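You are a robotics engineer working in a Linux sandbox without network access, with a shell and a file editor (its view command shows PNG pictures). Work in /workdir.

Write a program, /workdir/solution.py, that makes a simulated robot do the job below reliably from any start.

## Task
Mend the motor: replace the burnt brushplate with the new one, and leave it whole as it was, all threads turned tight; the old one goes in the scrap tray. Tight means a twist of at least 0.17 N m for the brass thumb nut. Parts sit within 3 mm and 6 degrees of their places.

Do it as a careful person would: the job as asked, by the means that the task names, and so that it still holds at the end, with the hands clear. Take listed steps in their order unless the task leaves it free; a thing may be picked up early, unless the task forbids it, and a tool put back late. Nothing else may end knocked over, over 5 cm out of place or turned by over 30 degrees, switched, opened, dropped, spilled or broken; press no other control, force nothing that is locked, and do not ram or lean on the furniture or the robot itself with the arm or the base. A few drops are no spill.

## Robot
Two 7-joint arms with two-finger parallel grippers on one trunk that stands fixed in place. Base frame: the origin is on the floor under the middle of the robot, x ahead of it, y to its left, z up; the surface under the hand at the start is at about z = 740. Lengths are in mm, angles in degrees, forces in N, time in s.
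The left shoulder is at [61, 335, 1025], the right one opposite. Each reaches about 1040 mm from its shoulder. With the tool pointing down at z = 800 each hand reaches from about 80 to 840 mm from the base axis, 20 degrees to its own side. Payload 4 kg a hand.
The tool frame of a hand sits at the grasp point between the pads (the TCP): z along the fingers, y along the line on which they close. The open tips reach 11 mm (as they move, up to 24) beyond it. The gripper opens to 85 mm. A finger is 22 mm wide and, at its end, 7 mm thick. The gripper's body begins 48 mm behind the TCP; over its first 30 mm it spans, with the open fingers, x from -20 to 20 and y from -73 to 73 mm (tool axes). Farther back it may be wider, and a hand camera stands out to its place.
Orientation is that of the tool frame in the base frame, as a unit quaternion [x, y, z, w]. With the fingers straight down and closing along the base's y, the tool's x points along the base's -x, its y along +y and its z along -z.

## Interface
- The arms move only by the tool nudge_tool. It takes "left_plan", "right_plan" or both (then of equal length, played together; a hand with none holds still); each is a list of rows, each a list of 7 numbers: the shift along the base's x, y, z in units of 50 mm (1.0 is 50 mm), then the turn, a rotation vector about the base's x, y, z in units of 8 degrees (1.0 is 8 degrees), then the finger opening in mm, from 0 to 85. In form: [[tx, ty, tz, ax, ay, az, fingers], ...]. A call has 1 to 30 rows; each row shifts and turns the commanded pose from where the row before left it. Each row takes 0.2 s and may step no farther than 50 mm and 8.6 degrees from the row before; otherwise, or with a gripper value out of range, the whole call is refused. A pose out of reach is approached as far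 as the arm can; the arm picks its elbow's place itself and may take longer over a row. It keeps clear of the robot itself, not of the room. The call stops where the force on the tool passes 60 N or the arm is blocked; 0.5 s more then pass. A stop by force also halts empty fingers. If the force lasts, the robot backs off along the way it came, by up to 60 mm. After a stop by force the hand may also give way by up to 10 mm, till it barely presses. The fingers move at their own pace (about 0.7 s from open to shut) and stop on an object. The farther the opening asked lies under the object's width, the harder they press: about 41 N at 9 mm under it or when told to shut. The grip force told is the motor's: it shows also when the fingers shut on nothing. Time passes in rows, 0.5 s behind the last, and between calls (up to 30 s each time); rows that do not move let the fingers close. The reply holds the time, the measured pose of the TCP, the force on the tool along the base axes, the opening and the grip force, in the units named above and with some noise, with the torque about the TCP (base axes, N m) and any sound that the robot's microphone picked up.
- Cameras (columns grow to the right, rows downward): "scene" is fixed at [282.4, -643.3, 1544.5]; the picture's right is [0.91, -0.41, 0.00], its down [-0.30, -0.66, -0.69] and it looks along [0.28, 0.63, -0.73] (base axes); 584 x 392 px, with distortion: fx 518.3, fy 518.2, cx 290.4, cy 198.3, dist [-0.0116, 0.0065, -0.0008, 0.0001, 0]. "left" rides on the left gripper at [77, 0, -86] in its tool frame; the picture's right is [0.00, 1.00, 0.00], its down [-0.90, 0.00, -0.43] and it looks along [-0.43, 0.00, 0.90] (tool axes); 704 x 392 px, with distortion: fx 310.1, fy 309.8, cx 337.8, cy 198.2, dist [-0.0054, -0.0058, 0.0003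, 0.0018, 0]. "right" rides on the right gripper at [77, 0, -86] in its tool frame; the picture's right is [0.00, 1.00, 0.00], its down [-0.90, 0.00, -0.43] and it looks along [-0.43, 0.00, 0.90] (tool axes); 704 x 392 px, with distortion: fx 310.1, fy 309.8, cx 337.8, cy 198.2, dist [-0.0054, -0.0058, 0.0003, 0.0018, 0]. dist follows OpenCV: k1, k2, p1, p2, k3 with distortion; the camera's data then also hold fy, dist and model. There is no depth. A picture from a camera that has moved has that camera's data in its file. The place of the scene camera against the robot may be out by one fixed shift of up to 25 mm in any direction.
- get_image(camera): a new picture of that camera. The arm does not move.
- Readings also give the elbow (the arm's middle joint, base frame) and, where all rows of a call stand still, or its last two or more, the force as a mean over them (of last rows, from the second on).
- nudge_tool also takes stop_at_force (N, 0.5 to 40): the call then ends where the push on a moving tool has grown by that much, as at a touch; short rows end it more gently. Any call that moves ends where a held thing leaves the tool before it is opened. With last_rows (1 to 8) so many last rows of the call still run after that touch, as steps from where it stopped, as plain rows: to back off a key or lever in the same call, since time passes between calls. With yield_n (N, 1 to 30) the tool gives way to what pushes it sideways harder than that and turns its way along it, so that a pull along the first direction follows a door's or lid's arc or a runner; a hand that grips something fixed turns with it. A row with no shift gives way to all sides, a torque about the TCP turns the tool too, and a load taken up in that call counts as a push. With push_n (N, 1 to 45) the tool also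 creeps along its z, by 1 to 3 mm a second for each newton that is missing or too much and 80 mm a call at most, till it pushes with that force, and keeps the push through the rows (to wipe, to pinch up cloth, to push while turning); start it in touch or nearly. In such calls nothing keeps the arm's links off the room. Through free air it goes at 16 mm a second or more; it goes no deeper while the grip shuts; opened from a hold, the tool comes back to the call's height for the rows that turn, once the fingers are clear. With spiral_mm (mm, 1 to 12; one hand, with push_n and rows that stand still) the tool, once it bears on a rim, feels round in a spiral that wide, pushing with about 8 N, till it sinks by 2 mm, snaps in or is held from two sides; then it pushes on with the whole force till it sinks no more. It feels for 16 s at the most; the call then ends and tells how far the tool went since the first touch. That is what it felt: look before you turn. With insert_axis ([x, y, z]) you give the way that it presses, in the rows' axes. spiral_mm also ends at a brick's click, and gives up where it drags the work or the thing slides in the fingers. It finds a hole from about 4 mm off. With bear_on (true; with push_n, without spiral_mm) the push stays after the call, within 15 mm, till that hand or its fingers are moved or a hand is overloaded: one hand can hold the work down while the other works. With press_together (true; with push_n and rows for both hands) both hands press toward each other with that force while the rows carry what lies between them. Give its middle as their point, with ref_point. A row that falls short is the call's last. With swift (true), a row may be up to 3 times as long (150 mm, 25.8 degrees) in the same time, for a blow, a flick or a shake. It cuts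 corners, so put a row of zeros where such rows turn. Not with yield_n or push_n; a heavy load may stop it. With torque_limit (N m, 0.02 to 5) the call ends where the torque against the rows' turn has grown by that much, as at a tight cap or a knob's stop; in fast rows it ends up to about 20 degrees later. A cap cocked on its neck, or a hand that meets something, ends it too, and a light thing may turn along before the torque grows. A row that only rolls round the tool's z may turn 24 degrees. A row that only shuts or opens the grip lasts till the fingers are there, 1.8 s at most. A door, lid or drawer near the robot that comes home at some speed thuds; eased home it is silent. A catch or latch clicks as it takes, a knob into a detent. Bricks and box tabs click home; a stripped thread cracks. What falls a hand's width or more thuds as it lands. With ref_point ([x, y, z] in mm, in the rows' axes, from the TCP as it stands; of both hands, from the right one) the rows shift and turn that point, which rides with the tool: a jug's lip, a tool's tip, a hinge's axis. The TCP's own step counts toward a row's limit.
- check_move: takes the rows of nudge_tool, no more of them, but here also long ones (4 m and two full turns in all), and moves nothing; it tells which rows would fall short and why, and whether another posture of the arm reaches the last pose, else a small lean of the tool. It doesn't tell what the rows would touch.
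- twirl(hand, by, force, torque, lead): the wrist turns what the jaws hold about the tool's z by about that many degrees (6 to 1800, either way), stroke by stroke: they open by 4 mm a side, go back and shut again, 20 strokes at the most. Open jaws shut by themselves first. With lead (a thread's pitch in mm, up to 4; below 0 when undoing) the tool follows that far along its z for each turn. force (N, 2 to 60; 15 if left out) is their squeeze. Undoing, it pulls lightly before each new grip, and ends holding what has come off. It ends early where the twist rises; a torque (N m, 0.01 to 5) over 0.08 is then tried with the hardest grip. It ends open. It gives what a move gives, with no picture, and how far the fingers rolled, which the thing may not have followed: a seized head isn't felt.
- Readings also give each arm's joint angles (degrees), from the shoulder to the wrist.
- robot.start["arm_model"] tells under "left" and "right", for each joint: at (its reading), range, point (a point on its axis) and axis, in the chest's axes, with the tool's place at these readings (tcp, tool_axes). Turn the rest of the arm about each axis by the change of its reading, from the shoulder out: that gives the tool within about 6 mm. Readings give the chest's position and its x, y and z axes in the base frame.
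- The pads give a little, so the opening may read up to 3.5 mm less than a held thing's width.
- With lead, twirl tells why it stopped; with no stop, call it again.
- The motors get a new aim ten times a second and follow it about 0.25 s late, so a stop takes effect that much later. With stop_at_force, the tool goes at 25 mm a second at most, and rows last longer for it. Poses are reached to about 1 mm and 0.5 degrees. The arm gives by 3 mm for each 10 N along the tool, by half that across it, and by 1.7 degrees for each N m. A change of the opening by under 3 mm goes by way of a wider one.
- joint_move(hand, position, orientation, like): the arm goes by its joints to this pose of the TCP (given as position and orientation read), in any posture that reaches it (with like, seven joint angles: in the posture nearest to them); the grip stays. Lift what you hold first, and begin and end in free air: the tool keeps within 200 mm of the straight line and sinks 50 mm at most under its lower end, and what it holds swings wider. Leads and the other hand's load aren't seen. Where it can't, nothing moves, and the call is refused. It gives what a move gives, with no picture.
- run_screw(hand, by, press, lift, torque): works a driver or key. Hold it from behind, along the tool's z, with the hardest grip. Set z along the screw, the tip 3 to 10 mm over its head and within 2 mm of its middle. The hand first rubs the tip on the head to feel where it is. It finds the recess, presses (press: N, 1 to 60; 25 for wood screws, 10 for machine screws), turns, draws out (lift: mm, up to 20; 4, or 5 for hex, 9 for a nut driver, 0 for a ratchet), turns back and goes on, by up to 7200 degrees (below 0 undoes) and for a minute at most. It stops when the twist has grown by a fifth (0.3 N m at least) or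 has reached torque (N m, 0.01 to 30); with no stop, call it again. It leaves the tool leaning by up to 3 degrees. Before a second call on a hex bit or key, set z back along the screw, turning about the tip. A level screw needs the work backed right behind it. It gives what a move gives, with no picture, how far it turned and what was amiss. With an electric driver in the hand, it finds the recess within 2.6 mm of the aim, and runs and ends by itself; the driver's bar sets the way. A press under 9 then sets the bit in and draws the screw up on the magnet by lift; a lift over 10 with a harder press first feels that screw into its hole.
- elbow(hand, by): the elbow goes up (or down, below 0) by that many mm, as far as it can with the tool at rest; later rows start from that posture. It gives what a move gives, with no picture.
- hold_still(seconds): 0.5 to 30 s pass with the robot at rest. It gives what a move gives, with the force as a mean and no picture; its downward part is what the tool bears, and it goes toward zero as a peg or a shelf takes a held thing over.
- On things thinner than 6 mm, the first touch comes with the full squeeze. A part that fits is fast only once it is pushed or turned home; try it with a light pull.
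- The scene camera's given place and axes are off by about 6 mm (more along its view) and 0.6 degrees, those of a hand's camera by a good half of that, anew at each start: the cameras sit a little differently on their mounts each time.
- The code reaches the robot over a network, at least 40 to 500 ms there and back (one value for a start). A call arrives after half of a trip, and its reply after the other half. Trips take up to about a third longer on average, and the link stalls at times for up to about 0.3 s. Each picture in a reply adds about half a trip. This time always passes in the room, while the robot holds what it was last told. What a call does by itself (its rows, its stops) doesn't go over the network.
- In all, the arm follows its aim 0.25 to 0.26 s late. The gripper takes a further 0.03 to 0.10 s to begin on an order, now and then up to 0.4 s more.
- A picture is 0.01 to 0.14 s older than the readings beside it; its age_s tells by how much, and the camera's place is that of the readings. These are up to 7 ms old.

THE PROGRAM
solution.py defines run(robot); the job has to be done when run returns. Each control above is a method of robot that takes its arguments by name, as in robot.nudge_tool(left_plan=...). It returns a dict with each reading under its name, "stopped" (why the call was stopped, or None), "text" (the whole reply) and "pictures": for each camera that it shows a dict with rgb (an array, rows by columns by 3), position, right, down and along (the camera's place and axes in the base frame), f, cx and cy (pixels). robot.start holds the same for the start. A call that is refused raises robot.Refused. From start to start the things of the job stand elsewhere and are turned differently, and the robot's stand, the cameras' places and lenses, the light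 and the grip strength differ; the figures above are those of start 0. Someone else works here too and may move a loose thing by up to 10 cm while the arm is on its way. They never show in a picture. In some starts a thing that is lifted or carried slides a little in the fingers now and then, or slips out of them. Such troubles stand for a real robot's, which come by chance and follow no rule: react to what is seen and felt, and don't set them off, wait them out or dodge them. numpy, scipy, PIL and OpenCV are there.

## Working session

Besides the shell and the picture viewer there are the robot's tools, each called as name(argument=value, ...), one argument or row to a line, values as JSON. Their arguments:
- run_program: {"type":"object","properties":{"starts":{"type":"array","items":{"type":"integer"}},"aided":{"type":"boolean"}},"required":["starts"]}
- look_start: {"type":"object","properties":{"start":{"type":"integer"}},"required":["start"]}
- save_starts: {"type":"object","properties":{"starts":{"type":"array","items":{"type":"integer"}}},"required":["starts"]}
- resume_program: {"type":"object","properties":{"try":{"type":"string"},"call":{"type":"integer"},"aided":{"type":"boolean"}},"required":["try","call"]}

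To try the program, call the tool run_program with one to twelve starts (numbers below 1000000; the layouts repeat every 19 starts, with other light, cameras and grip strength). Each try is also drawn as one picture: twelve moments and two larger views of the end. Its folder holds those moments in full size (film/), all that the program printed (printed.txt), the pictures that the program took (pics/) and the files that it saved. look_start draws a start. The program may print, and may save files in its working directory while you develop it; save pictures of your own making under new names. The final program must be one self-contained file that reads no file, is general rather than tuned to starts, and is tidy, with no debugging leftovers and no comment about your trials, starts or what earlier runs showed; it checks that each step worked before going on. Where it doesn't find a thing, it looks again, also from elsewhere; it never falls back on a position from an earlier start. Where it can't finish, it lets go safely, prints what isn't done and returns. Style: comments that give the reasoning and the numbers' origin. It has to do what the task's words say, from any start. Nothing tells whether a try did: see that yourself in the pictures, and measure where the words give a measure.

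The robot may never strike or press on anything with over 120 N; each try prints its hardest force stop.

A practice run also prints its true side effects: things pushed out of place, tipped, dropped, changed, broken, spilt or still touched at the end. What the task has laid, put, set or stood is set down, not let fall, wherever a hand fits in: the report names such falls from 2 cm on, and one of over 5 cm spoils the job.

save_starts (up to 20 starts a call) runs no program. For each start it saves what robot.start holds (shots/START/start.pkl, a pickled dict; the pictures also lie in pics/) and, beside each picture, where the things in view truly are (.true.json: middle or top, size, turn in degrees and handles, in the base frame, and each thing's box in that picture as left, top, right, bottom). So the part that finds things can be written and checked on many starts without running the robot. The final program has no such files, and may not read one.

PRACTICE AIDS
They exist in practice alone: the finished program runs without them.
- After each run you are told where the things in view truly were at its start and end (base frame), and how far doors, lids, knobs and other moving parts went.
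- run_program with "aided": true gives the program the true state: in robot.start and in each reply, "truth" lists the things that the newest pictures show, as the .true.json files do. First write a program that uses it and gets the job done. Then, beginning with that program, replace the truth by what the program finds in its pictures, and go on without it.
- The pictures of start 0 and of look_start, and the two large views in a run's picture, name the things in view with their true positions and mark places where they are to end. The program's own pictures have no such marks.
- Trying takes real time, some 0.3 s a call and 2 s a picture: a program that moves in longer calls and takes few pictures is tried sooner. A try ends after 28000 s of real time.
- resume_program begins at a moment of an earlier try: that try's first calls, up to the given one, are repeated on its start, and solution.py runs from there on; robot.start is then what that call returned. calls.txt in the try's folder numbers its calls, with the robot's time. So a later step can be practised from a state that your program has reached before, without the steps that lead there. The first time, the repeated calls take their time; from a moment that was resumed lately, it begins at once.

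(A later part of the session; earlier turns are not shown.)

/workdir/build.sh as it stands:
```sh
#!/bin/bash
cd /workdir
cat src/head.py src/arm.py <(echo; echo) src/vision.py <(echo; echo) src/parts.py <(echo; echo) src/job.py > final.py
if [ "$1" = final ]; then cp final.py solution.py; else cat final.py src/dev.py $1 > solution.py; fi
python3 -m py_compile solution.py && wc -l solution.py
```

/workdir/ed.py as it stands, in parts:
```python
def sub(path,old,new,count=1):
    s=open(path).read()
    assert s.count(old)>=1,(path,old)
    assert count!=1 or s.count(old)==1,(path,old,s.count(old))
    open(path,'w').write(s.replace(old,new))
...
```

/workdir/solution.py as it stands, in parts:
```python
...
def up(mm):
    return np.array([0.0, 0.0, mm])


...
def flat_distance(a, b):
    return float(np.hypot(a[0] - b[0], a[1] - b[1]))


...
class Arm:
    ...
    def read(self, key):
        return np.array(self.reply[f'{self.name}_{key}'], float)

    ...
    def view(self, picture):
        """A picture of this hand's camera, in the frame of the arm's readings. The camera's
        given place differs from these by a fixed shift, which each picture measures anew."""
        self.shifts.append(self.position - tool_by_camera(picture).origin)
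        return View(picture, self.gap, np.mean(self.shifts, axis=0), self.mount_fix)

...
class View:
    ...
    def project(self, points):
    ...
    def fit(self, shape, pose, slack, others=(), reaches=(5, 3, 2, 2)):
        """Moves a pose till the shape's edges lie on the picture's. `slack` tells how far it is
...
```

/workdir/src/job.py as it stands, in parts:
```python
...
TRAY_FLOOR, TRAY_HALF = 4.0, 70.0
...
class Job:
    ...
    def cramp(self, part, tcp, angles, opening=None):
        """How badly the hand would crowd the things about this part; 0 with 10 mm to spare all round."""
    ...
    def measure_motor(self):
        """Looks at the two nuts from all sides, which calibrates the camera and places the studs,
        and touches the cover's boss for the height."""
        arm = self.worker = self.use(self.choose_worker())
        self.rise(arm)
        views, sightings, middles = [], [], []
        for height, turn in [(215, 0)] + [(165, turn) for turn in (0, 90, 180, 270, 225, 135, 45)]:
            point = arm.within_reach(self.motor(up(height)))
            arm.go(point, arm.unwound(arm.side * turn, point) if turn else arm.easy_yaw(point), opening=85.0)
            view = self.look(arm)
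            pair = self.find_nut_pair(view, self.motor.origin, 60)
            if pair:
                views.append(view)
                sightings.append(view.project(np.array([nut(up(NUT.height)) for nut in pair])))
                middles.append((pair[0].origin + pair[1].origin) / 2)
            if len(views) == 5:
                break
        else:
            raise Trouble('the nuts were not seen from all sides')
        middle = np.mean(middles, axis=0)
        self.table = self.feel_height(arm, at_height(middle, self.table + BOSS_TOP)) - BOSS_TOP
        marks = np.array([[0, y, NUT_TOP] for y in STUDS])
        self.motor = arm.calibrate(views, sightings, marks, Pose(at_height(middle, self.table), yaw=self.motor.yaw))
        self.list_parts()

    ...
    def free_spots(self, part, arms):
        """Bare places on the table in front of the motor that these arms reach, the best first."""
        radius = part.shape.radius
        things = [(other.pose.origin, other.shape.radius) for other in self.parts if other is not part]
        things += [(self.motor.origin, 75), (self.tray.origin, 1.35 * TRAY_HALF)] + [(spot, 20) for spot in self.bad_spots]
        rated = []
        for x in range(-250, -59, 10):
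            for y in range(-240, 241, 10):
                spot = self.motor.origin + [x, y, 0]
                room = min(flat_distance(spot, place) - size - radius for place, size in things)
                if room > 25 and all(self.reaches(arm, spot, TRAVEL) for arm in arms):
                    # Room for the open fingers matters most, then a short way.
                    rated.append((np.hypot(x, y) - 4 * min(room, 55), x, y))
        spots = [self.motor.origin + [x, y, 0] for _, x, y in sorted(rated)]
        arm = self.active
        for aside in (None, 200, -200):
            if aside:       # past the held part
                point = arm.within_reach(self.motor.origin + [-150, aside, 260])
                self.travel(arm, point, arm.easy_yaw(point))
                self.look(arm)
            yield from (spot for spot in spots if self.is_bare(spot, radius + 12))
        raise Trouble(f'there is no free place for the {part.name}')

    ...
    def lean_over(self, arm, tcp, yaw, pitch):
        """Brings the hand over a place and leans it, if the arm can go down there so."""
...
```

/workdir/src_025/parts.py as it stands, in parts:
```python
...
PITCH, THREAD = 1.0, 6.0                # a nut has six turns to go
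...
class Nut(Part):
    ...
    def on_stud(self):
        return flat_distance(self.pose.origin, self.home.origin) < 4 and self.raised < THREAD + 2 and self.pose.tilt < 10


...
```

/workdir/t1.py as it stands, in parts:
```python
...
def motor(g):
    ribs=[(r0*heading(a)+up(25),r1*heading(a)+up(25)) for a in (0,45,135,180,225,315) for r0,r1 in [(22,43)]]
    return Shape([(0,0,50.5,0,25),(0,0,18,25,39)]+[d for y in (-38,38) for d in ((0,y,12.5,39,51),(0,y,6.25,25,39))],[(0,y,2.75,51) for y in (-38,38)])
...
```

```bash
cd /workdir && sed -n 431,840p src/job.py
```

```text
    def fetch(self, arm, part, onward=None):
        """Gets a part into this hand, by way of the other one if it lies out of reach."""
        place = part.pose.origin
        first = self.worker if self.over_motor(place) else arm if self.reaches(arm, place) else self.other(arm)
        if first is not arm:
            self.take(first, part)
            self.park(first, part, self.arms)
        self.take(arm, part, onward)

    def measure_hold(self, arm, part):
        """Sees how the part sits in the fingers now. Tells whether it could."""
        self.check_hold(arm, part)
        view = arm.look()
        guess = view.tool * part.held
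        level, support = view.fit(part.shape, guess, [2, 2, 0, 0, 0, part.yaw_slack / 2])
        pose, free_support = best_fit(
            view.fit(part.shape, guess.nudged([*view.tool.turn.apply([x, 0, z]), 0, 0, 0]),
                     [3, 3, 3, 3, 3, part.yaw_slack / 2], reaches=(7, 5, 3, 2, 2))
            for x, z in ((0, 0), (-4, 0), (4, 0), (0, 5)))
        # Height and tilt are seen less well than the fingers keep them: only a clear change counts.
        change = np.degrees((pose.turn * level.turn.inv()).magnitude())
        if abs(pose.origin[2] - level.origin[2]) < 1.2 and change < 2.5 or free_support < support + 0.03:
            pose, free_support = level, support
        if free_support < 0.8 * part.least_support:
            return False
        part.held = view.tool.inverse() * pose
        return True

    def tool_for(self, part, place, yaw):
        """TCP and angles that give the held part this pose; `yaw` is near the hand's yaw there."""
        tool = place * part.held.inverse()
        return tool.origin, angles_near(tool.turn, yaw)

    def turned_with(self, part, origin, yaw):
        """The level pose that the held part has at a place when the hand has this yaw."""
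        return Pose(origin, yaw=(Pose(origin, attitude(yaw)) * part.held).yaw)

    def release(self, arm, part, pose):
        """Opens, and draws the fingers back till they are clear of the part."""
        arm.rest(1, opening=part.opening)
        arm.rest(1)
        part.pose, part.fell = pose, False
        part.held = arm.load = None
        arm.go(arm.aim - arm.orientation.apply(up(part.clearance)), step=8)

    def set_down(self, arm, part, spot):
        """Stands the held part on a level place and lets go once that bears it. If it touches
        too early, it may have slid in the fingers, so it is measured once more."""
        yaw = self.choose_yaw(arm, part, spot + up(part.hold), arm.yaw + np.arange(0, 360, 15))
        self.travel(arm, spot, yaw)
        for _ in range(2):
            seen = self.measure_hold(arm, part)
            place = self.turned_with(part, spot, yaw)
            tcp, angles = self.tool_for(part, place, yaw)
            arm.go(tcp + up(46), *angles, step=30)      # over the tallest loose thing
            touched = arm.feel(tcp + up(4), 4.0, step=5.0) or arm.feel(tcp - up(8), 2.5, step=1.0)
            self.check_hold(arm, part)
            if touched and (arm.position[2] < tcp[2] + 3.5 or not seen):
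                return self.release(arm, part, place)
            arm.go(tcp + up(46), step=15)
        self.bad_spots.append(spot)
        raise Trouble(f'the {part.name} found no footing at the expected height')

    def park(self, arm, part, arms=None):
        """Sets the held part aside, where these arms reach it, and sees that it lies there."""
        self.set_down(arm, part, next(self.free_spots(part, arms or [arm])))
        arm.go(arm.aim + up(25), opening=85.0)
        self.confirm(arm, part, 30)

    def thread(self, arm, part, home, yaw, sink=0.0):
        """Lowers the held part over the studs or the shaft, to `sink` mm over its seat. The holes
        leave about a millimetre of play, so misses are followed by tries a millimetre aside."""
        tries = [(0, 0)] * 2 + [(r, a) for r, count in ((1.1, 6), (2.1, 10)) for a in np.arange(count) * 360 / count]
        self.travel(arm, home.origin, yaw)
        for number, (aside, direction) in enumerate(tries):
            if number in (0, 1, 5, 9, 13) and not self.measure_hold(arm, part):
                raise Trouble(f'the {part.name} is not seen in the fingers')
            tcp, angles = self.tool_for(part, home.nudged([*aside * heading(direction), 0, 0, 0]), yaw)
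            arm.go(tcp + up(part.entry + 6), *angles, step=10)
            arm.feel(tcp + up(max(part.entry - 5, sink - 1)), 4.0, step=1.5)
            self.check_hold(arm, part)
            if arm.position[2] - tcp[2] < part.entry - 2.5:
                break
            arm.go(arm.aim + up(4), step=4)
        else:
            raise Trouble(f'the {part.name} does not go on')
        for force, short in ((7.0, 1.0), (9.0, 1.0), (12.0, 1.0), (15.0, 2.0)):
            arm.feel(at_height(arm.aim, tcp[2] + sink - 2.5), force, step=2.0)
            self.check_hold(arm, part)
            if arm.position[2] - tcp[2] < sink + short:
                return
            # It rubs: give way to the side push (the arm yields 0.15 mm a newton).
            arm.rest(3)
            arm.go(arm.aim + np.clip(0.2 * arm.read('wrist_force') * [1, 1, 0], -0.8, 0.8) + up(0.5))
        raise Trouble(f'the {part.name} stops short of its seat')

    # ---- a nut that has fallen over, or right beside the motor
    # The hand cannot lie flat on the table. So it takes the nut leaning up to 30 degrees to its
    # camera's side and sets it down leaning up to 55 degrees the other way; the camera and the
    # gripper's body then each stay some 25 mm over the table.

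    def is_awkward(self, part, yaw):
        tcp = self.grip_point(part)
        return isinstance(part, Nut) and (
            part.pose.tilt > FALLEN or not self.over_motor(tcp) and self.cramp(part, tcp, [yaw]) > 8)

    def round_head(self, head, yaw, pitch):
        """The TCP with the fingertips up to 10 mm past the middle of a nut's head; the corner
        of a tip, 11 mm from its middle, has to stay 2 mm over the table."""
        room = head[2] - self.table - 2 - 11 * abs(np.sin(np.radians(pitch)))
        depth = min(10.0, room / np.cos(np.radians(pitch)))
        return head - attitude(yaw, pitch).apply(up(tip_reach(Nut.width) - depth))

    def righting(self, axis):
        """For a nut with this axis in the tool frame: the pitch that brings it nearest to
        upright, and the tilt that is then left."""
        pitch = np.clip(wrap(45 - np.degrees(np.arctan2(axis[0], -axis[2]))) - 45, -55, 30)
        return pitch, np.degrees(np.arccos(min(1.0, attitude(0, pitch).apply(axis)[2])))

    def lean_over(self, arm, tcp, yaw, pitch):
        """Brings the hand over a place and leans it, if the arm can go down there so."""
        above = at_height(tcp, max(tcp[2] + 40, self.table + NUT_TOP))
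        if arm.spare_reach(above, yaw, pitch) < 0:
            return False
        self.travel(arm, tcp, yaw)
        if not arm.can_go([above, tcp], [yaw, pitch]):
            return False
        arm.go(above, yaw, pitch)
        return True

    def take_aslant(self, arm, nut):
        """Takes the nut by its head, with the lean that has room and helps most to right it.
        An upside-down nut's head lies too low for more than 20 degrees."""
        head, upside_down = nut.pose(nut.head), nut.pose.tilt > 180 - FALLEN
        lying = nut.pose.tilt > FALLEN and not upside_down
        yaws = [arm.unwound(bearing(nut.pose.axis) + turn, head) for turn in range(0, 360, 90 if lying else 20)]
        leans = [(yaw, pitch) for yaw in yaws if yaw is not None
                 for pitch in (range(-20, 21, 10) if upside_down else range(-30, 31, 15))]

        def cost(lean):
            left = self.righting(attitude(*lean).inv().apply(nut.pose.axis))[1]
            return self.cramp(nut, self.round_head(head, *lean), lean) + 0.2 * left + 0.002 * abs(lean[0] - arm.yaw)

        for lean in sorted(leans, key=cost)[:12]:
            tcp = self.round_head(head, *lean)
            if self.lean_over(arm, tcp, *lean):
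                self.close_on(arm, nut, tcp, (*lean, 0.0))
                return self.lift(arm, nut)
        raise Trouble(f'the hand cannot get at the {nut.name}')

    def stand_up(self, arm, nut):
        """Sets the held nut down in the open: upright if the hand can lean far enough (it stands
        from 8 degrees off), else on its side, to be taken again."""
        pitch, left = self.righting(nut.held.axis)
        if 8 < left < 70:
            pitch = min((pitch - 70 + left, pitch + 70 - left), key=abs)
        for spot in self.free_spots(nut, [arm]):
            # The hand leans out to its arm's own side, where the wrist bends most freely.
            for yaw in bearing(spot - arm.shoulder) + arm.side * np.array([105, 135, 75, 165]):
                tcp = spot + nut.head - attitude(yaw, pitch).apply(nut.held(nut.head))
                leans = [(yaw, pitch)] + [(yaw, 30), (yaw + 180, 30)] * int(left > 8)     # also for the next go
                if not any(self.cramp(nut, tcp - up(14), lean) for lean in leans) and self.lean_over(arm, tcp, yaw, pitch):
                    arm.go(tcp + up(30), step=30)
                    if not arm.feel(tcp + up(6), 4.0, step=4.0):
                        arm.feel(tcp - up(16), 2.5, step=1.0)
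                    self.check_hold(arm, nut)
                    self.release(arm, nut, arm.carried(nut))
                    return self.rise(arm)

    # ---- the nuts

    def stroke_ends(self, nut):
        """The yaws between which the wrist turns a nut, a little inside its range."""
        high = self.worker.yaw_range(nut.home.origin)[1]
        return high - 312, high

    def stroke(self, nut, to_yaw, pull=0.0, **options):
        """Turns a gripped nut about its stud, following the thread and pulling by `pull` mm more."""
        arm, first = self.worker, self.worker.yaw
        axis = at_height(nut.home.origin, arm.aim[2])
        step = 24.0 if np.abs(arm.angles[1:]).max() < 0.5 else 8.4      # only a pure roll may be quick
        turns = np.linspace(0, to_yaw - first, int(np.ceil(abs(to_yaw - first) / step)) + 1)[1:]
        poses = [(Pose(axis, yaw=turn)(arm.aim - axis)
                  + up(max(PITCH * turn / 360, -nut.raised) + pull * min(1.0, abs(turn) / 48)),
                  arm.angles + [turn, 0, 0], 0.0) for turn in turns]
        stopped = arm.play(poses + poses[-1:] * 2, **options)
        nut.put_on_stud(nut.raised + PITCH * (arm.yaw - first) / 360)
        self.check_hold(arm, nut)
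        return stopped

    def regrip(self, nut, yaw):
        """Opens, turns the empty hand back and grips the nut again."""
        arm = self.worker
        arm.rest(1, opening=nut.opening)
        nut.held = arm.load = None
        # Only a pure roll may be quick, so the hand is centred and set upright first.
        tcp, yaws = self.grip_point(nut), np.linspace(arm.yaw, yaw, int(abs(yaw - arm.yaw) // 24) + 2)[1:]
        poses = arm.line(tcp, arm.yaw) + [(tcp, np.array([turned, 0, 0]), nut.opening) for turned in yaws]
        stopped = arm.play(poses + [(*poses[-1][:2], 0.0)])
        if stopped:
            raise Trouble(f'turning back round the {nut.name}: {stopped}')
        arm.aim = at_height(arm.aim, arm.position[2])       # long rolls let the height drift
        self.note_grip(arm, nut)

    def grip_on_stud(self, nut, yaw):
        arm = self.use(self.worker)
        nut.put_on_stud(nut.raised)
        self.approach(arm, arm.within_reach(nut.pose(up(nut.hold + 25))), yaw, nut.opening)
        self.grip(arm, nut, yaw)

    def undo(self, nut):
        """Unscrews a nut. It leaves the thread only if it is pulled meanwhile, so the hand leads
        the thread by 3 mm (some 5 N); it is off when that pull is gone and it comes up freely."""
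        arm, (low, high) = self.worker, self.stroke_ends(nut)
        self.grip_on_stud(nut, low)
        for _ in range(11):
            stopped = self.stroke(nut, high, pull=3.0)
            if stopped:
                raise Trouble(f'undoing the {nut.name}: {stopped}')
            way = nut.home.origin[2] + nut.entry + 4 - arm.carried(nut).origin[2]
            if (arm.read('wrist_force')[2] > -2.0 or nut.raised > THREAD - 0.01) \
                    and not arm.feel(arm.aim + up(way), 4.0, step=1.5):
                nut.pose = arm.carried(nut)
                return self.lift(arm, nut)
            self.regrip(nut, low)
        # The pads have slipped on it all along; the twirl grips harder.
        nut.put_on_stud(0.0)
        self.regrip(nut, (low + high) / 2)
        arm.twirl(-90, 1.0)
        self.release(arm, nut, nut.pose)
        raise Trouble(f'the {nut.name} does not come off')

    def run_down(self, nut):
        """Turns the gripped nut down till the twist rises, or for one stroke beyond the end of
        the thread, since weak pads slip before it does. Lets go of it then."""
        arm, (low, high) = self.worker, self.stroke_ends(nut)
        push = 0.8      # starts the thread
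        while True:
            was_down = nut.raised < 0.01
            stopped = self.stroke(nut, low, pull=-push, torque_limit=0.22)
            # A stop in mid-thread may be a jolt: it counts only if a fresh stroke stops at once.
            if was_down or stopped and (nut.raised < 1.0 or high - arm.yaw < 30):
                return self.release(arm, nut, nut.pose)
            self.regrip(nut, high)
            push = 0.0

    def tighten(self, nut):
        """Twists with 0.3 N m, well over the 0.17 asked, or with 0.24 if the pads slip before
        that. A jolt can pass for the torque, so it has to be reached twice running."""
        arm, yaw = self.worker, sum(self.stroke_ends(nut)) / 2 + 60
        self.grip_on_stud(nut, yaw)
        reached = []
        for torque in (0.3, 0.3, 0.3, 0.24, 0.24, 0.24, 0.24):
            reached.append(arm.twirl(120, torque))
            if reached[-2:] == [True, True]:
                return self.release(arm, nut, nut.home)
            self.regrip(nut, yaw)
        raise Trouble(f'the {nut.name} does not draw tight')

    # ---- the steps; each may be begun again after trouble

    def remove(self, part):
        """Takes a part off the motor and sets it on the table."""
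        if isinstance(part, Nut) and part.on_stud():
            self.undo(part)
        elif self.over_motor(part.pose.origin):
            self.take(self.worker, part)
        else:
            return
        self.park(self.worker, part)

    def note_way_round(self):
        """The new plate is to go in the same way round as the burnt one sits."""
        self.sight(self.use(self.worker), self.old)
        way = 180 * round((self.old.pose.yaw - self.motor.yaw) / 180)
        self.new.home = self.old.home = self.motor * Pose(up(Plate.seat), yaw=way)
        if not self.old.is_home():
            raise Trouble('the burnt brushplate is not seen in its seat')

    def check_tray(self, arm):
        """Looks at the tray again, past the held plate, from one side of it or the other."""
        near = self.tray.origin
        yaw = arm.easy_yaw(near)
        for side, back in ((1, 0), (-1, 0), (1, 110), (-1, 110), (1, -110)):
            point = at_height(near, self.table + 200) + side * 190 * heading(yaw + 90) - back * heading(yaw)
            point = arm.within_reach(point)
            self.travel(arm, point, arm.easy_yaw(point))
            if self.note_tray(self.look(arm), near, 260):
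                return
        raise Trouble('the scrap tray is not seen')

    def is_scrapped(self):
        # Lying flat, the plate has 24 mm of room to each side in the tray.
        return self.off_tray_middle(self.old.pose.origin) < 24 and self.old.pose.tilt < 4 and not self.old.fell

    def scrap(self):
        if self.is_scrapped():
            return
        arm = self.arm_for(self.tray.origin)
        self.fetch(arm, self.old)
        self.check_tray(arm)
        if not self.reaches(arm, self.tray.origin):
            raise Trouble(f'the tray is out of reach of the {arm.name} arm')
        self.set_down(arm, self.old, self.tray.origin)
        self.rise(arm)
        self.confirm(arm, self.old, 40)
        self.note_tray(self.views[-1], self.tray.origin, 150)
        if not self.is_scrapped():
            raise Trouble('the burnt brushplate does not lie flat in the tray')

    def install(self, part):
        arm = self.worker
        if part.is_home() and not part.fell:
            return
        self.fetch(arm, part, part.home)
        yaw = arm.unwound(angles_of((part.home * part.held.inverse()).turn)[0], part.home.origin)
        if yaw is None:
            raise Trouble(f'the wrist cannot turn the {part.name} to its place')
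        self.thread(arm, part, part.home, yaw)
        self.release(arm, part, part.home)
        arm.go(arm.within_reach(part.home(up(part.shape.height + 50))), opening=85.0)
        self.confirm(arm, part, 30)
        if not part.is_home():
            raise Trouble(f'the {part.name} is not seen in its seat')

    def screw_on(self, nut):
        arm, high = self.worker, self.stroke_ends(nut)[1]
        if nut.on_stud():
            self.grip_on_stud(nut, high)
        else:
            self.fetch(arm, nut)
            self.thread(arm, nut, self.turned_with(nut, nut.home.origin, high), high, sink=THREAD)
            nut.put_on_stud(THREAD)
        self.run_down(nut)
        # A nut that is stuck above its seat is not forced, but taken off and started anew.
        proud = self.feel_height(arm, nut.home(up(NUT.height))) - self.table - NUT_TOP
        if proud > 2.0:
            nut.put_on_stud(proud)
            self.remove(nut)
            raise Trouble(f'the {nut.name} stopped {proud:.1f} mm above its seat')
        nut.put_on_stud(0.0)
        self.tighten(nut)

    def steps(self):
        yield 'find the motor', self.find_motor
        yield 'measure the motor', self.measure_motor
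        yield 'find the new brushplate and the scrap tray', self.find_missing
        for part in (*self.nuts, self.cover, self.disc):
            yield f'take off the {part.name}', lambda: self.remove(part)
        yield 'see how the burnt brushplate sits', self.note_way_round
        yield 'put the burnt brushplate in the scrap tray', self.scrap
        for part in (self.new, self.disc, self.cover):
            yield f'fit the {part.name}', lambda: self.install(part)
        for nut in self.nuts:
            yield f'screw on the {nut.name}', lambda: self.screw_on(nut)

    # ---- trouble

    def free_hand(self):
        """What is still held is set aside, or left on its stud. The hand then goes up open."""
        arm = self.active
        part = arm.load
        arm.rest(3)
        if part and not self.holds(arm, part):
            carried = arm.carried(part)
            part.pose, part.lost, part.fell = Pose(carried.origin, yaw=carried.yaw), True, True
            part.held = arm.load = None
        elif isinstance(part, Nut) and part.on_stud():
            self.release(arm, part, part.pose)
        elif part:
            self.lift(arm, part)
            (self.stand_up if part.held.tilt < 168 and isinstance(part, Nut) else self.park)(arm, part)
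        if arm.opening < 30:
            arm.rest(1, opening=float(np.clip(arm.gap + 12, 30, 85)))
        self.rise(arm)

    def let_go(self):
        """The last resort: a held part is lowered till something bears it."""
        arm = self.active
        if arm.load:
            arm.feel(at_height(arm.aim, self.table + 15), 4.0, step=3.0)
            self.release(arm, arm.load, arm.load.pose)

    def attempt(self, name, *actions):
        """Tells whether all went well. A fault in one picture or move must not end the job."""
        try:
            for action in actions:
                action()
        except Exception as trouble:
            print(f'{name}: {trouble}')
            return False
        return True

    def run(self):
        for name, step in self.steps():
            recovery = [self.free_hand, self.find_missing] if self.worker and self.worker.calibrated else []
            if not (self.attempt(name, step) or any(self.attempt(name, *recovery, step) for _ in range(10))):
                print(f'Not done: {name}, and all that follows it.')
                if recovery and not self.attempt('set the part aside', self.free_hand):
                    self.attempt('let go', self.let_go)
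                break
        for arm in self.arms:
            self.attempt('stand back', lambda: self.stand_back(arm))


def run(robot):
    Job(robot).run()
```

```bash
cd /workdir && cat src/dev.py src/exp5.py src/exp6.py t41.py; ls runs
```

```text
# ======================= practice harness (not part of the final program)
import pickle, sys, functools, traceback
np.set_printoptions(suppress=True, precision=1, linewidth=200)
LOG = open('log.txt', 'w', buffering=1)
DEV = dict(job=None, n=0, calls=0, t=0, truth=None, depth=0, last=None)
def log(*a): print(f"[{DEV['calls']:3} {DEV['t']:6.1f}]", ' ' * DEV['depth'], *a, file=LOG)
KEY = {'nut': 13, 'cover': 19.5, 'disc': 5, 'new': 7.5, 'burnt': 7.5}
def truth_of(part, pose):
    key = [k for k in KEY if k in part.name][0]
    c = [t for t in DEV['truth'] or [] if key in t['name'] and 'centre' in t]
    if not c or pose is None: return f'{part.name}: est {None if pose is None else pose.origin} {pose and round(pose.yaw, 1)} {pose and round(pose.tilt, 1)} truth {[(t["centre"], t["yaw"], t["tilt"]) for t in c]}'
    mid = pose(up(KEY[key])); t = min(c, key=lambda t: np.linalg.norm(mid - t['centre']))
    return f"{part.name}: err {mid - t['centre']} yaw {0 if key in ('nut',) else wrap(pose.yaw - t['yaw'] - 90):.1f} tilt {pose.tilt:.1f} | true {t['centre']} {t['yaw']} {t['tilt']}"
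class Spy:
    def __init__(s, robot): s.r = robot; s.start = robot.start; s.Refused = robot.Refused; s.state = robot.start
    def __getattr__(s, name):
        def call(**k):
            DEV['calls'] += 1
            o = getattr(s.r, name)(**k)
            job = DEV['job']
            if name == 'get_image':
                arm = [a for a in job.arms if a.name == k['camera']]
                DEV['truth'] = o.get('truth'); DEV['n'] += 1
                p = dict(o['pictures'][k['camera']]); p['png'] = cv2.imencode('.png', p.pop('rgb'))[1]
                fr = [f.name for f in traceback.extract_stack() if f.name not in ('look', 'call', 'wrapped', '<lambda>', '<genexpr>')]
                pickle.dump(dict(pictures={k['camera']: p}, truth=o.get('truth'), state={a: b for a, b in arm[0].reply.items() if a not in ('pictures', 'truth', 'arm_model')},
                                 fix=arm[0].mount_fix, shift=np.mean(arm[0].shifts, 0), table=job.table, motor=job.motor and (job.motor.origin, job.motor.yaw),
                                 tray=job.tray and (job.tray.origin, job.tray.yaw),
                                 parts=[(q.name, q.pose and (q.pose.origin, q.pose.turn.as_quat()), q.held and (q.held.origin, q.held.turn.as_quat())) for q in job.parts]),
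                            open(f"p{DEV['calls']:03}_{fr[-1]}.pkl", 'wb'))
                log('picture', fr[-1])
            elif name != 'check_move':
                DEV['t'] = o['time']; h = 'left' if 'left_plan' in k or k.get('hand') == 'left' else 'right'
                arm = job.arms[h == 'right']
                if name == 'joint_move': log(o['text'].replace(chr(10), ' | ')[:600])
                goal = arm.aim + 50 * np.array(k[h + '_plan'])[:, :3].sum(0) if h + '_plan' in k else arm.aim
                e = angles_of(Rotation.from_quat(o[h + '_orientation']))
                extra = [l for l in o['text'].split('\n') if not l.startswith(('left_', 'right_', 'chest', 'time', 'left joints', 'right joints'))]
                log(name[:5], h[0], len(k.get(h + '_plan', [])), {a: b for a, b in k.items() if 'plan' not in a} or '', np.array(o[h + '_position']), 'd', np.array(o[h + '_position']) - goal, e, 'F', o[h + '_wrist_force'], 'T', o[h + '_ft_torque'], 'gap', o[h + '_finger_gap'], o[h + '_grip_force'], 'J7', np.round(o[h + '_joint angles'][3:]), *[x.split('; the comm')[0] for x in extra])
            return o
        return call
def trace(name, after=None):
    f = getattr(Job, name)
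    @functools.wraps(f)
    def wrapped(self, *a, **k):
        part = [x for x in a if isinstance(x, Part)]
        log('>', name, *[x.name for x in part]); DEV['depth'] += 1
        try:
            r = f(self, *a, **k)
        except Exception as t:
            if DEV['last'] is not t: log('TROUBLE', t if isinstance(t, Trouble) else traceback.format_exc())
            DEV['last'] = t
            raise
        finally:
            DEV['depth'] -= 1
        if after: log('<', name, after(self, a, part[0] if part else None, r))
        return r
    setattr(Job, name, wrapped)
for n in 'grip lift take set_down thread undo screw_on run_down tighten free_hand let_go release scrap install remove note_way_round find_missing stand_back'.split(): trace(n)
for n in ('take_aslant','stand_up'):
    if hasattr(Job, n): trace(n)
trace('find_motor', lambda j, a, p, r: (j.motor.origin, j.motor.yaw))
trace('measure_motor', lambda j, a, p, r: (np.round(j.motor.origin, 2).tolist(), round(j.motor.yaw, 2), np.round(j.worker.mount_fix, 2).tolist(), j.worker.name))
trace('calibrate_on', lambda j, a, p, r: (np.round(a[0].mount_fix, 2).tolist(), truth_of(p, p.pose)))
trace('list_parts', lambda j, a, p, r: (j.new.pose.origin, j.new.lost, j.tray and j.tray.origin))
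for n in ('confirm', 'hunt'): trace(n, lambda j, a, p, r: truth_of(p, p.pose))
trace('measure_hold', lambda j, a, p, r: f"held {p.held.origin} {angles_of(p.held.turn)} " + truth_of(p, a[0].carried(p)))
trace('feel_height', lambda j, a, p, r: round(r - a[1][2], 2))
trace('lean_over', lambda j, a, p, r: (a[1:], r, round(j.cramp(j.nuts[0], a[1], a[2:]), 1)))
trace('check_tray', lambda j, a, p, r: (j.tray.origin, [t.get('top') for t in DEV['truth'] or [] if 'tray' in t['name']]))
def audit(job):
    """With the aid: how much farther each nut turns under the hardest twist."""
    def yaw(nut):
        job.worker.look()
        t = min((t for t in DEV['truth'] if 'nut' in t['name']), key=lambda t: flat_distance(t['centre'], nut.home.origin))
        return t['yaw']
    for nut in job.nuts:
        if not nut.is_home(): continue
        job.grip_on_stud(nut, sum(job.stroke_ends(nut)) / 2 + 60)
        a = yaw(nut); job.worker.twirl(90, 1.0); b = yaw(nut)
        job.release(job.worker, nut, nut.home)
        print('AUDIT', nut.name, 'turned on by', wrap(a - b))
    job.stand_back(job.worker)
def run(robot):
    job = DEV['job'] = Job(Spy(robot)); job.run()
    print('calls', DEV['calls'], 'pictures', DEV['n'], 'time', DEV['t'])
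    if robot.start.get('truth') and job.worker:
        try: audit(job)
        except Exception as e: print('audit failed', e)


def run(robot):
    """Practice only: lets each part go on its way once or twice, to exercise the recovery."""
    job = DEV['job'] = Job(Spy(robot))
    rng = np.random.default_rng(int(abs(robot.start['left_position'][1]) * 10) + 1)
    done = {}
    plain = Job.travel
    def travel(self, arm, point, yaw, opening=None):
        part = arm.load
        caller = sys._getframe(1).f_code.co_name
        if part and caller in ('set_down', 'thread', 'check_tray') and DEV['step'] not in ('',) and done.get(DEV['step'], 0) < (2 if 'tray' in DEV['step'] else 1) and (caller != 'check_tray' or rng.random() < 0.3):
            done[DEV['step']] = done.get(DEV['step'], 0) + 1
            self.rise(arm)
            poses = arm.line(arm.within_reach(at_height(point, max(point[2], self.table + TRAVEL))), yaw)
            poses = poses + poses[-1:] * 2
            k = int(rng.integers(0, len(poses) - 1))
            poses = [(p, a, o if i < k else part.opening) for i, (p, a, o) in enumerate(poses)]
            arm.play(poses)
            log('DROPPED', part.name, 'near', poses[min(k + 1, len(poses) - 1)][0], 'motor', self.motor.origin, 'tray', self.tray.origin)
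            raise Trouble(f'test drop at {np.round(poses[min(k + 1, len(poses) - 1)][0] - self.motor.origin)}')
        return plain(self, arm, point, yaw, opening)
    Job.travel = travel
    steps = Job.steps
    def named(self):
        for name, step in steps(self):
            DEV['step'] = name
            yield name, step
    Job.steps = named
    job.run()
    print('calls', DEV['calls'], 'pictures', DEV['n'], 'time', DEV['t'])


def run(robot):
    """Practice only: lets the flat parts go near the motor, to see how they come to rest."""
    job = DEV['job'] = Job(Spy(robot))
    rng = np.random.default_rng(int(abs(robot.start['left_position'][1]) * 10) + 7)
    job.find_motor(); job.measure_motor(); job.find_missing()
    arm = job.worker
    def retry(name, step, n=4):
        return job.attempt(name, step) or any(job.attempt(name, job.free_hand, job.find_missing, step) for _ in range(n))
    for nut in job.nuts:
        if not retry('nut', lambda: job.remove(nut)): return
    def truth(part):
        key = [k for k in KEY if k in part.name][0]
        c = [t for t in DEV['truth'] or [] if key in t['name'] and 'centre' in t]
        return c[0] if c else None
    def pictures(part):
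        t = None
        for dx, dy in ((-60, 0), (-60, 170), (-60, -170), (-200, 0)):
            point = arm.within_reach(job.motor.origin + [dx, dy, 235])
            job.travel(arm, point, arm.easy_yaw(point), 85.0); job.look(arm)
            t = truth(part)
            if t: break
        if not t: return None
        c = np.array(t['centre'], float)
        if t['tilt'] > 2 or c[2] > 762:
            for turn in (0, 100, 200):
                point = arm.within_reach(at_height(c, job.table + 170))
                if point[0] > job.motor.origin[0] + 60: break
                job.travel(arm, point, arm.easy_yaw(point) + arm.side * turn, 85.0); job.look(arm)
        return t
    for part in (job.cover, job.disc, job.old, job.new):
        if part is job.old: job.note_way_round()
        for number in range(4):
            if not retry('fetch ' + part.name, lambda: job.fetch(arm, part), 2):
                print('LOST', part.name); part.lost = False
                if job.over_motor(t['centre']) and t['centre'][2] > 800: return
                part.pose = Pose(at_height(t['centre'], job.table))
                job.attempt('free', job.free_hand)
                break
            if number == 3:
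                retry('park', lambda: job.park(arm, part)); break
            far = arm.within_reach(job.motor(up(TRAVEL)) + 170 * heading(rng.uniform(110, 250)))
            ends = [job.motor(up(TRAVEL)), far][::1 if part is not job.new and rng.random() < 0.5 else -1]
            job.travel(arm, ends[0], arm.yaw)
            poses = arm.line(ends[1]); poses += poses[-1:] * 3
            k = int(rng.integers(0, 2)) if ends[1] is far else int(rng.integers(1, 5))
            arm.play([(p, a, o if i < k else part.opening) for i, (p, a, o) in enumerate(poses)])
            part.held = arm.load = None
            part.pose, part.lost, part.fell = Pose(job.motor.origin), True, True
            n = DEV['calls']
            t = pictures(part)
            if not t: print('REST', part.name, 'unseen'); return
            print('REST', part.name, 'call', n, 'out' if ends[1] is far else 'in', k, np.array(t['centre']) - job.motor.origin, round(flat_distance(t['centre'], job.motor.origin)), 'tilt', t['tilt'])
            job.attempt('hunt', job.find_missing)
            if part.lost: part.lost = False; part.pose = Pose(at_height(t['centre'], job.table))
from vlib import *
import time, multiprocessing as mp
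cv2.setNumThreads(1)
class CoverBack(Cover):
    shape = Shape([(0,0,17.7,0,13.9),(0,0,50.45,13.9,38.0)], [(0,0,47.4,38.0)])
    rim, face, yaw_slack = (50.45, 38.0), ring_points(30, 17), 0
    guesses = Part.guesses
class DiscBack(Disc):
    shape = Shape([(0,0,9.9,0,8.6),(0,0,31,8.6,10)], [(0,0,5.6,10)])
    rim, face = (31.0, 10), ring_points(22, 10)
class PlateBack(Plate):
    shape = Shape([(0,0,44.2,12.2,15.2)], [(0,0,15,15.2)]+[(0,y,3.4,15.2) for y in STUDS])
    rim, face = (44.2, 15.2), ring_points(30, 15.2)
class BurntBack(PlateBack):
    tints=('black',)
KIND=dict(cover=(Cover,CoverBack),disc=(Disc,DiscBack),burnt=(BurntPlate,BurntBack),new=(Plate,PlateBack))
LEANS=[np.zeros(3)]+[24*heading(a) for a in range(0,360,60)]
def best_yaw(part,view,pose,others):
    if not part.yaw_slack: return pose
    def sup(p):
        pts,px,n=view.outline(part.shape,p,others)
        if len(pts)<25: return 0
        o,w=view.snap(px,n,2); return np.mean(np.sqrt(w)*np.exp(-o**2/1.5))
    return max((pose*Pose([0,0,0],yaw=a) for a in range(0,360,5)),key=sup)
def tumbled(part,view,near,span,table,motor,others):
    radius,z=part.rim; finds=[]
    levels=[(at_height(near,table+h),span) for h in (0,20)]
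    if flat_distance(near,motor.origin)<span+45: levels+=[(motor(up(h)),45) for h in (80,95)]
    for level,sp in levels:
        oth=others if level[2]<table+50 else ()
        for centre in view.circles(level+up(z),sp,radius,count=4):
            if not part.coloured(view,Pose(centre-up(z))): continue
            gs=[Pose(centre,Rotation.from_rotvec(l,degrees=True))*Pose(up(-z)) for l in LEANS]
            pose,s=best_fit(view.fit(part.shape,g,[5,5,8,12,12,0],oth,(10,7,5,3,2)) for g in gs)
            finds.append(view.fit(part.shape,best_yaw(part,view,pose,oth),[3,3,5,8,8,part.yaw_slack],oth))
    return finds
def one(r):
    v=dload(r['f']); t=time.process_time(); out=[]
    for flip,K in enumerate(KIND[r['key']]):
        part=K('x',Pose(r['c']))
        pose,s=best_fit(tumbled(part,v,r['c'],60,v.table,v.motor,[(BODY,v.motor)]))
        out.append((None,0,0,s) if pose is None else (pose,pose(up(part.shape.height/2))-r['c'],(180-pose.tilt if flip else pose.tilt),s))
    return out,time.process_time()-t
if __name__=='__main__':
    rows=[r for r in pickle.load(open('fallen.pkl','rb')) if r['off']<80 and r['d']<300 and r['key'] in sys.argv[1]]
    with mp.Pool(2) as p: res=p.map(one,rows)
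    good=0
    np.set_printoptions(precision=1)
    for r,(o,t) in zip(rows,res):
        k=int(o[1][3]>o[0][3]); ok=o[k][0] is not None and np.linalg.norm(o[k][1])<5 and abs(o[k][2]-r['tilt'])<6; good+=ok
        if not ok or len(sys.argv)>2: print('ok ' if ok else 'BAD',r['f'][5:26],r['key'],'tilt',r['tilt'],'d',round(r['d']),'m',round(r['m']),'|',*[f"{x[1]} {x[2]:.0f} s{x[3]:.2f} |" for x in o],f'{t:.1f}s')
    print(good,len(rows),np.mean([t for _,t in res]))
002_start0
003_start0
004_start0
005_start0
006_start0
007_start0
008_start0
009_start0
010_start0
011_start0
012_start0
013_start1
013_start10
013_start2
013_start4
013_start8
013_start9
014_start0
014_start2
014_start8
015_start0
016_start0
017_start20
017_start21
017_start22
017_start23
017_start24
017_start25
017_start26
017_start27
017_start28
017_start29
017_start30
017_start31
018_start0
018_start10
018_start14
018_start2
018_start3
018_start8
019_start0
019_start10
019_start11
019_start15
019_start2
019_start4
019_start8
019_start9
020_start0
020_start1
020_start10
020_start11
020_start14
020_start15
020_start2
020_start4
020_start8
020_start9
021_start0
021_start1
021_start10
021_start11
021_start14
021_start2
021_start4
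021_start8
022_start10
022_start2
022_start3
023_start32
023_start33
023_start34
023_start35
023_start36
023_start37
023_start38
023_start39
023_start40
023_start41
023_start42
023_start43
024_start44
024_start45
024_start46
024_start47
024_start48
024_start49
024_start50
024_start51
024_start52
024_start53
024_start54
024_start55
025_start47
025_start49
025_start56
025_start57
025_start58
025_start59
025_start60
025_start61
025_start62
025_start63
025_start64
025_start65
027_start60
027_start61
027_start67
027_start80
027_start84
027_start85
027_start86
027_start87
027_start88
027_start89
027_start90
027_start91
028_start0
028_start1
028_start11
028_start2
028_start3
028_start5
028_start6
028_start8
029_start0
029_start1
029_start10
029_start12
029_start13
029_start14
029_start15
029_start16
029_start3
029_start5
029_start6
029_start8
```

```bash
cd /workdir && cp -r src src_029 && ./build.sh final && awk 'length>120{print FILENAME": "FNR": "length}' src/{head,arm,vision,parts,job}.py; grep -n -i "trial\|start [0-9]\|run 0\|truth\|pickle\|open(" solution.py; python3 - <<'E'
import ast,re
src=open('solution.py').read()
t=ast.parse(src)
names=[n.name for n in ast.walk(t) if isinstance(n,(ast.FunctionDef,ast.ClassDef))]
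names+=[x.id for n in t.body if isinstance(n,ast.Assign) for tg in n.targets for x in ast.walk(tg) if isinstance(x,ast.Name)]
for n in set(names):
    if len(re.findall(r'\b'+n+r'\b',src))<2: print('unused',n)
E
```

```text
1581 solution.py
src/parts.py: 133: 121
src/job.py: 304: 122
src/job.py: 311: 123
src/job.py: 593: 123
unused __call__
unused __mul__
```

```bash
cd /workdir && cat ed.py && python3 - <<'E'
from ed import *
sub('src/parts.py',"""        return flat_distance(self.pose.origin, self.home.origin) < 4 and self.raised < THREAD + 2 and self.pose.tilt < 10
""","""        aside = flat_distance(self.pose.origin, self.home.origin)
        return aside < 4 and self.raised < THREAD + 2 and self.pose.tilt < 10
""")
sub('src/job.py',"""            views.append(view)
            sightings.append(view.project(view.fit(part.shape, part.pose, [2, 2, 6, 0, 0, part.yaw_slack / 2])[0](marks)))
""","""            seen = view.fit(part.shape, part.pose, [2, 2, 6, 0, 0, part.yaw_slack / 2])[0]
            views.append(view)
            sightings.append(view.project(seen(marks)))
""")
sub('src/job.py',"""        things += [(self.motor.origin, 75), (self.tray.origin, 1.35 * TRAY_HALF)] + [(spot, 20) for spot in self.bad_spots]
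""","""        things += [(self.motor.origin, 75), (self.tray.origin, 1.35 * TRAY_HALF)]
        things += [(spot, 20) for spot in self.bad_spots]
""")
sub('src/job.py',"""                if not any(self.cramp(nut, tcp - up(14), lean) for lean in leans) and self.lean_over(arm, tcp, yaw, pitch):
""","""                roomy = not any(self.cramp(nut, tcp - up(14), lean) for lean in leans)
                if roomy and self.lean_over(arm, tcp, yaw, pitch):
""")
E
./build.sh final && awk 'length>120' solution.py | wc -l; cp solution.py final_030.py; md5sum solution.py
```

```text
def sub(path,old,new,count=1):
    s=open(path).read()
    assert s.count(old)>=1,(path,old)
    assert count!=1 or s.count(old)==1,(path,old,s.count(old))
    open(path,'w').write(s.replace(old,new))
def between(path,first,last,new):
    s=open(path).read()
    assert s.count(first)==1,(first,s.count(first))
    a=s.index(first); b=s.index(last,a)
    open(path,'w').write(s[:a]+new+s[b:])
1585 solution.py
0
8d2e93c4c44ae613f2e668bb1e0e1a9a  solution.py
```

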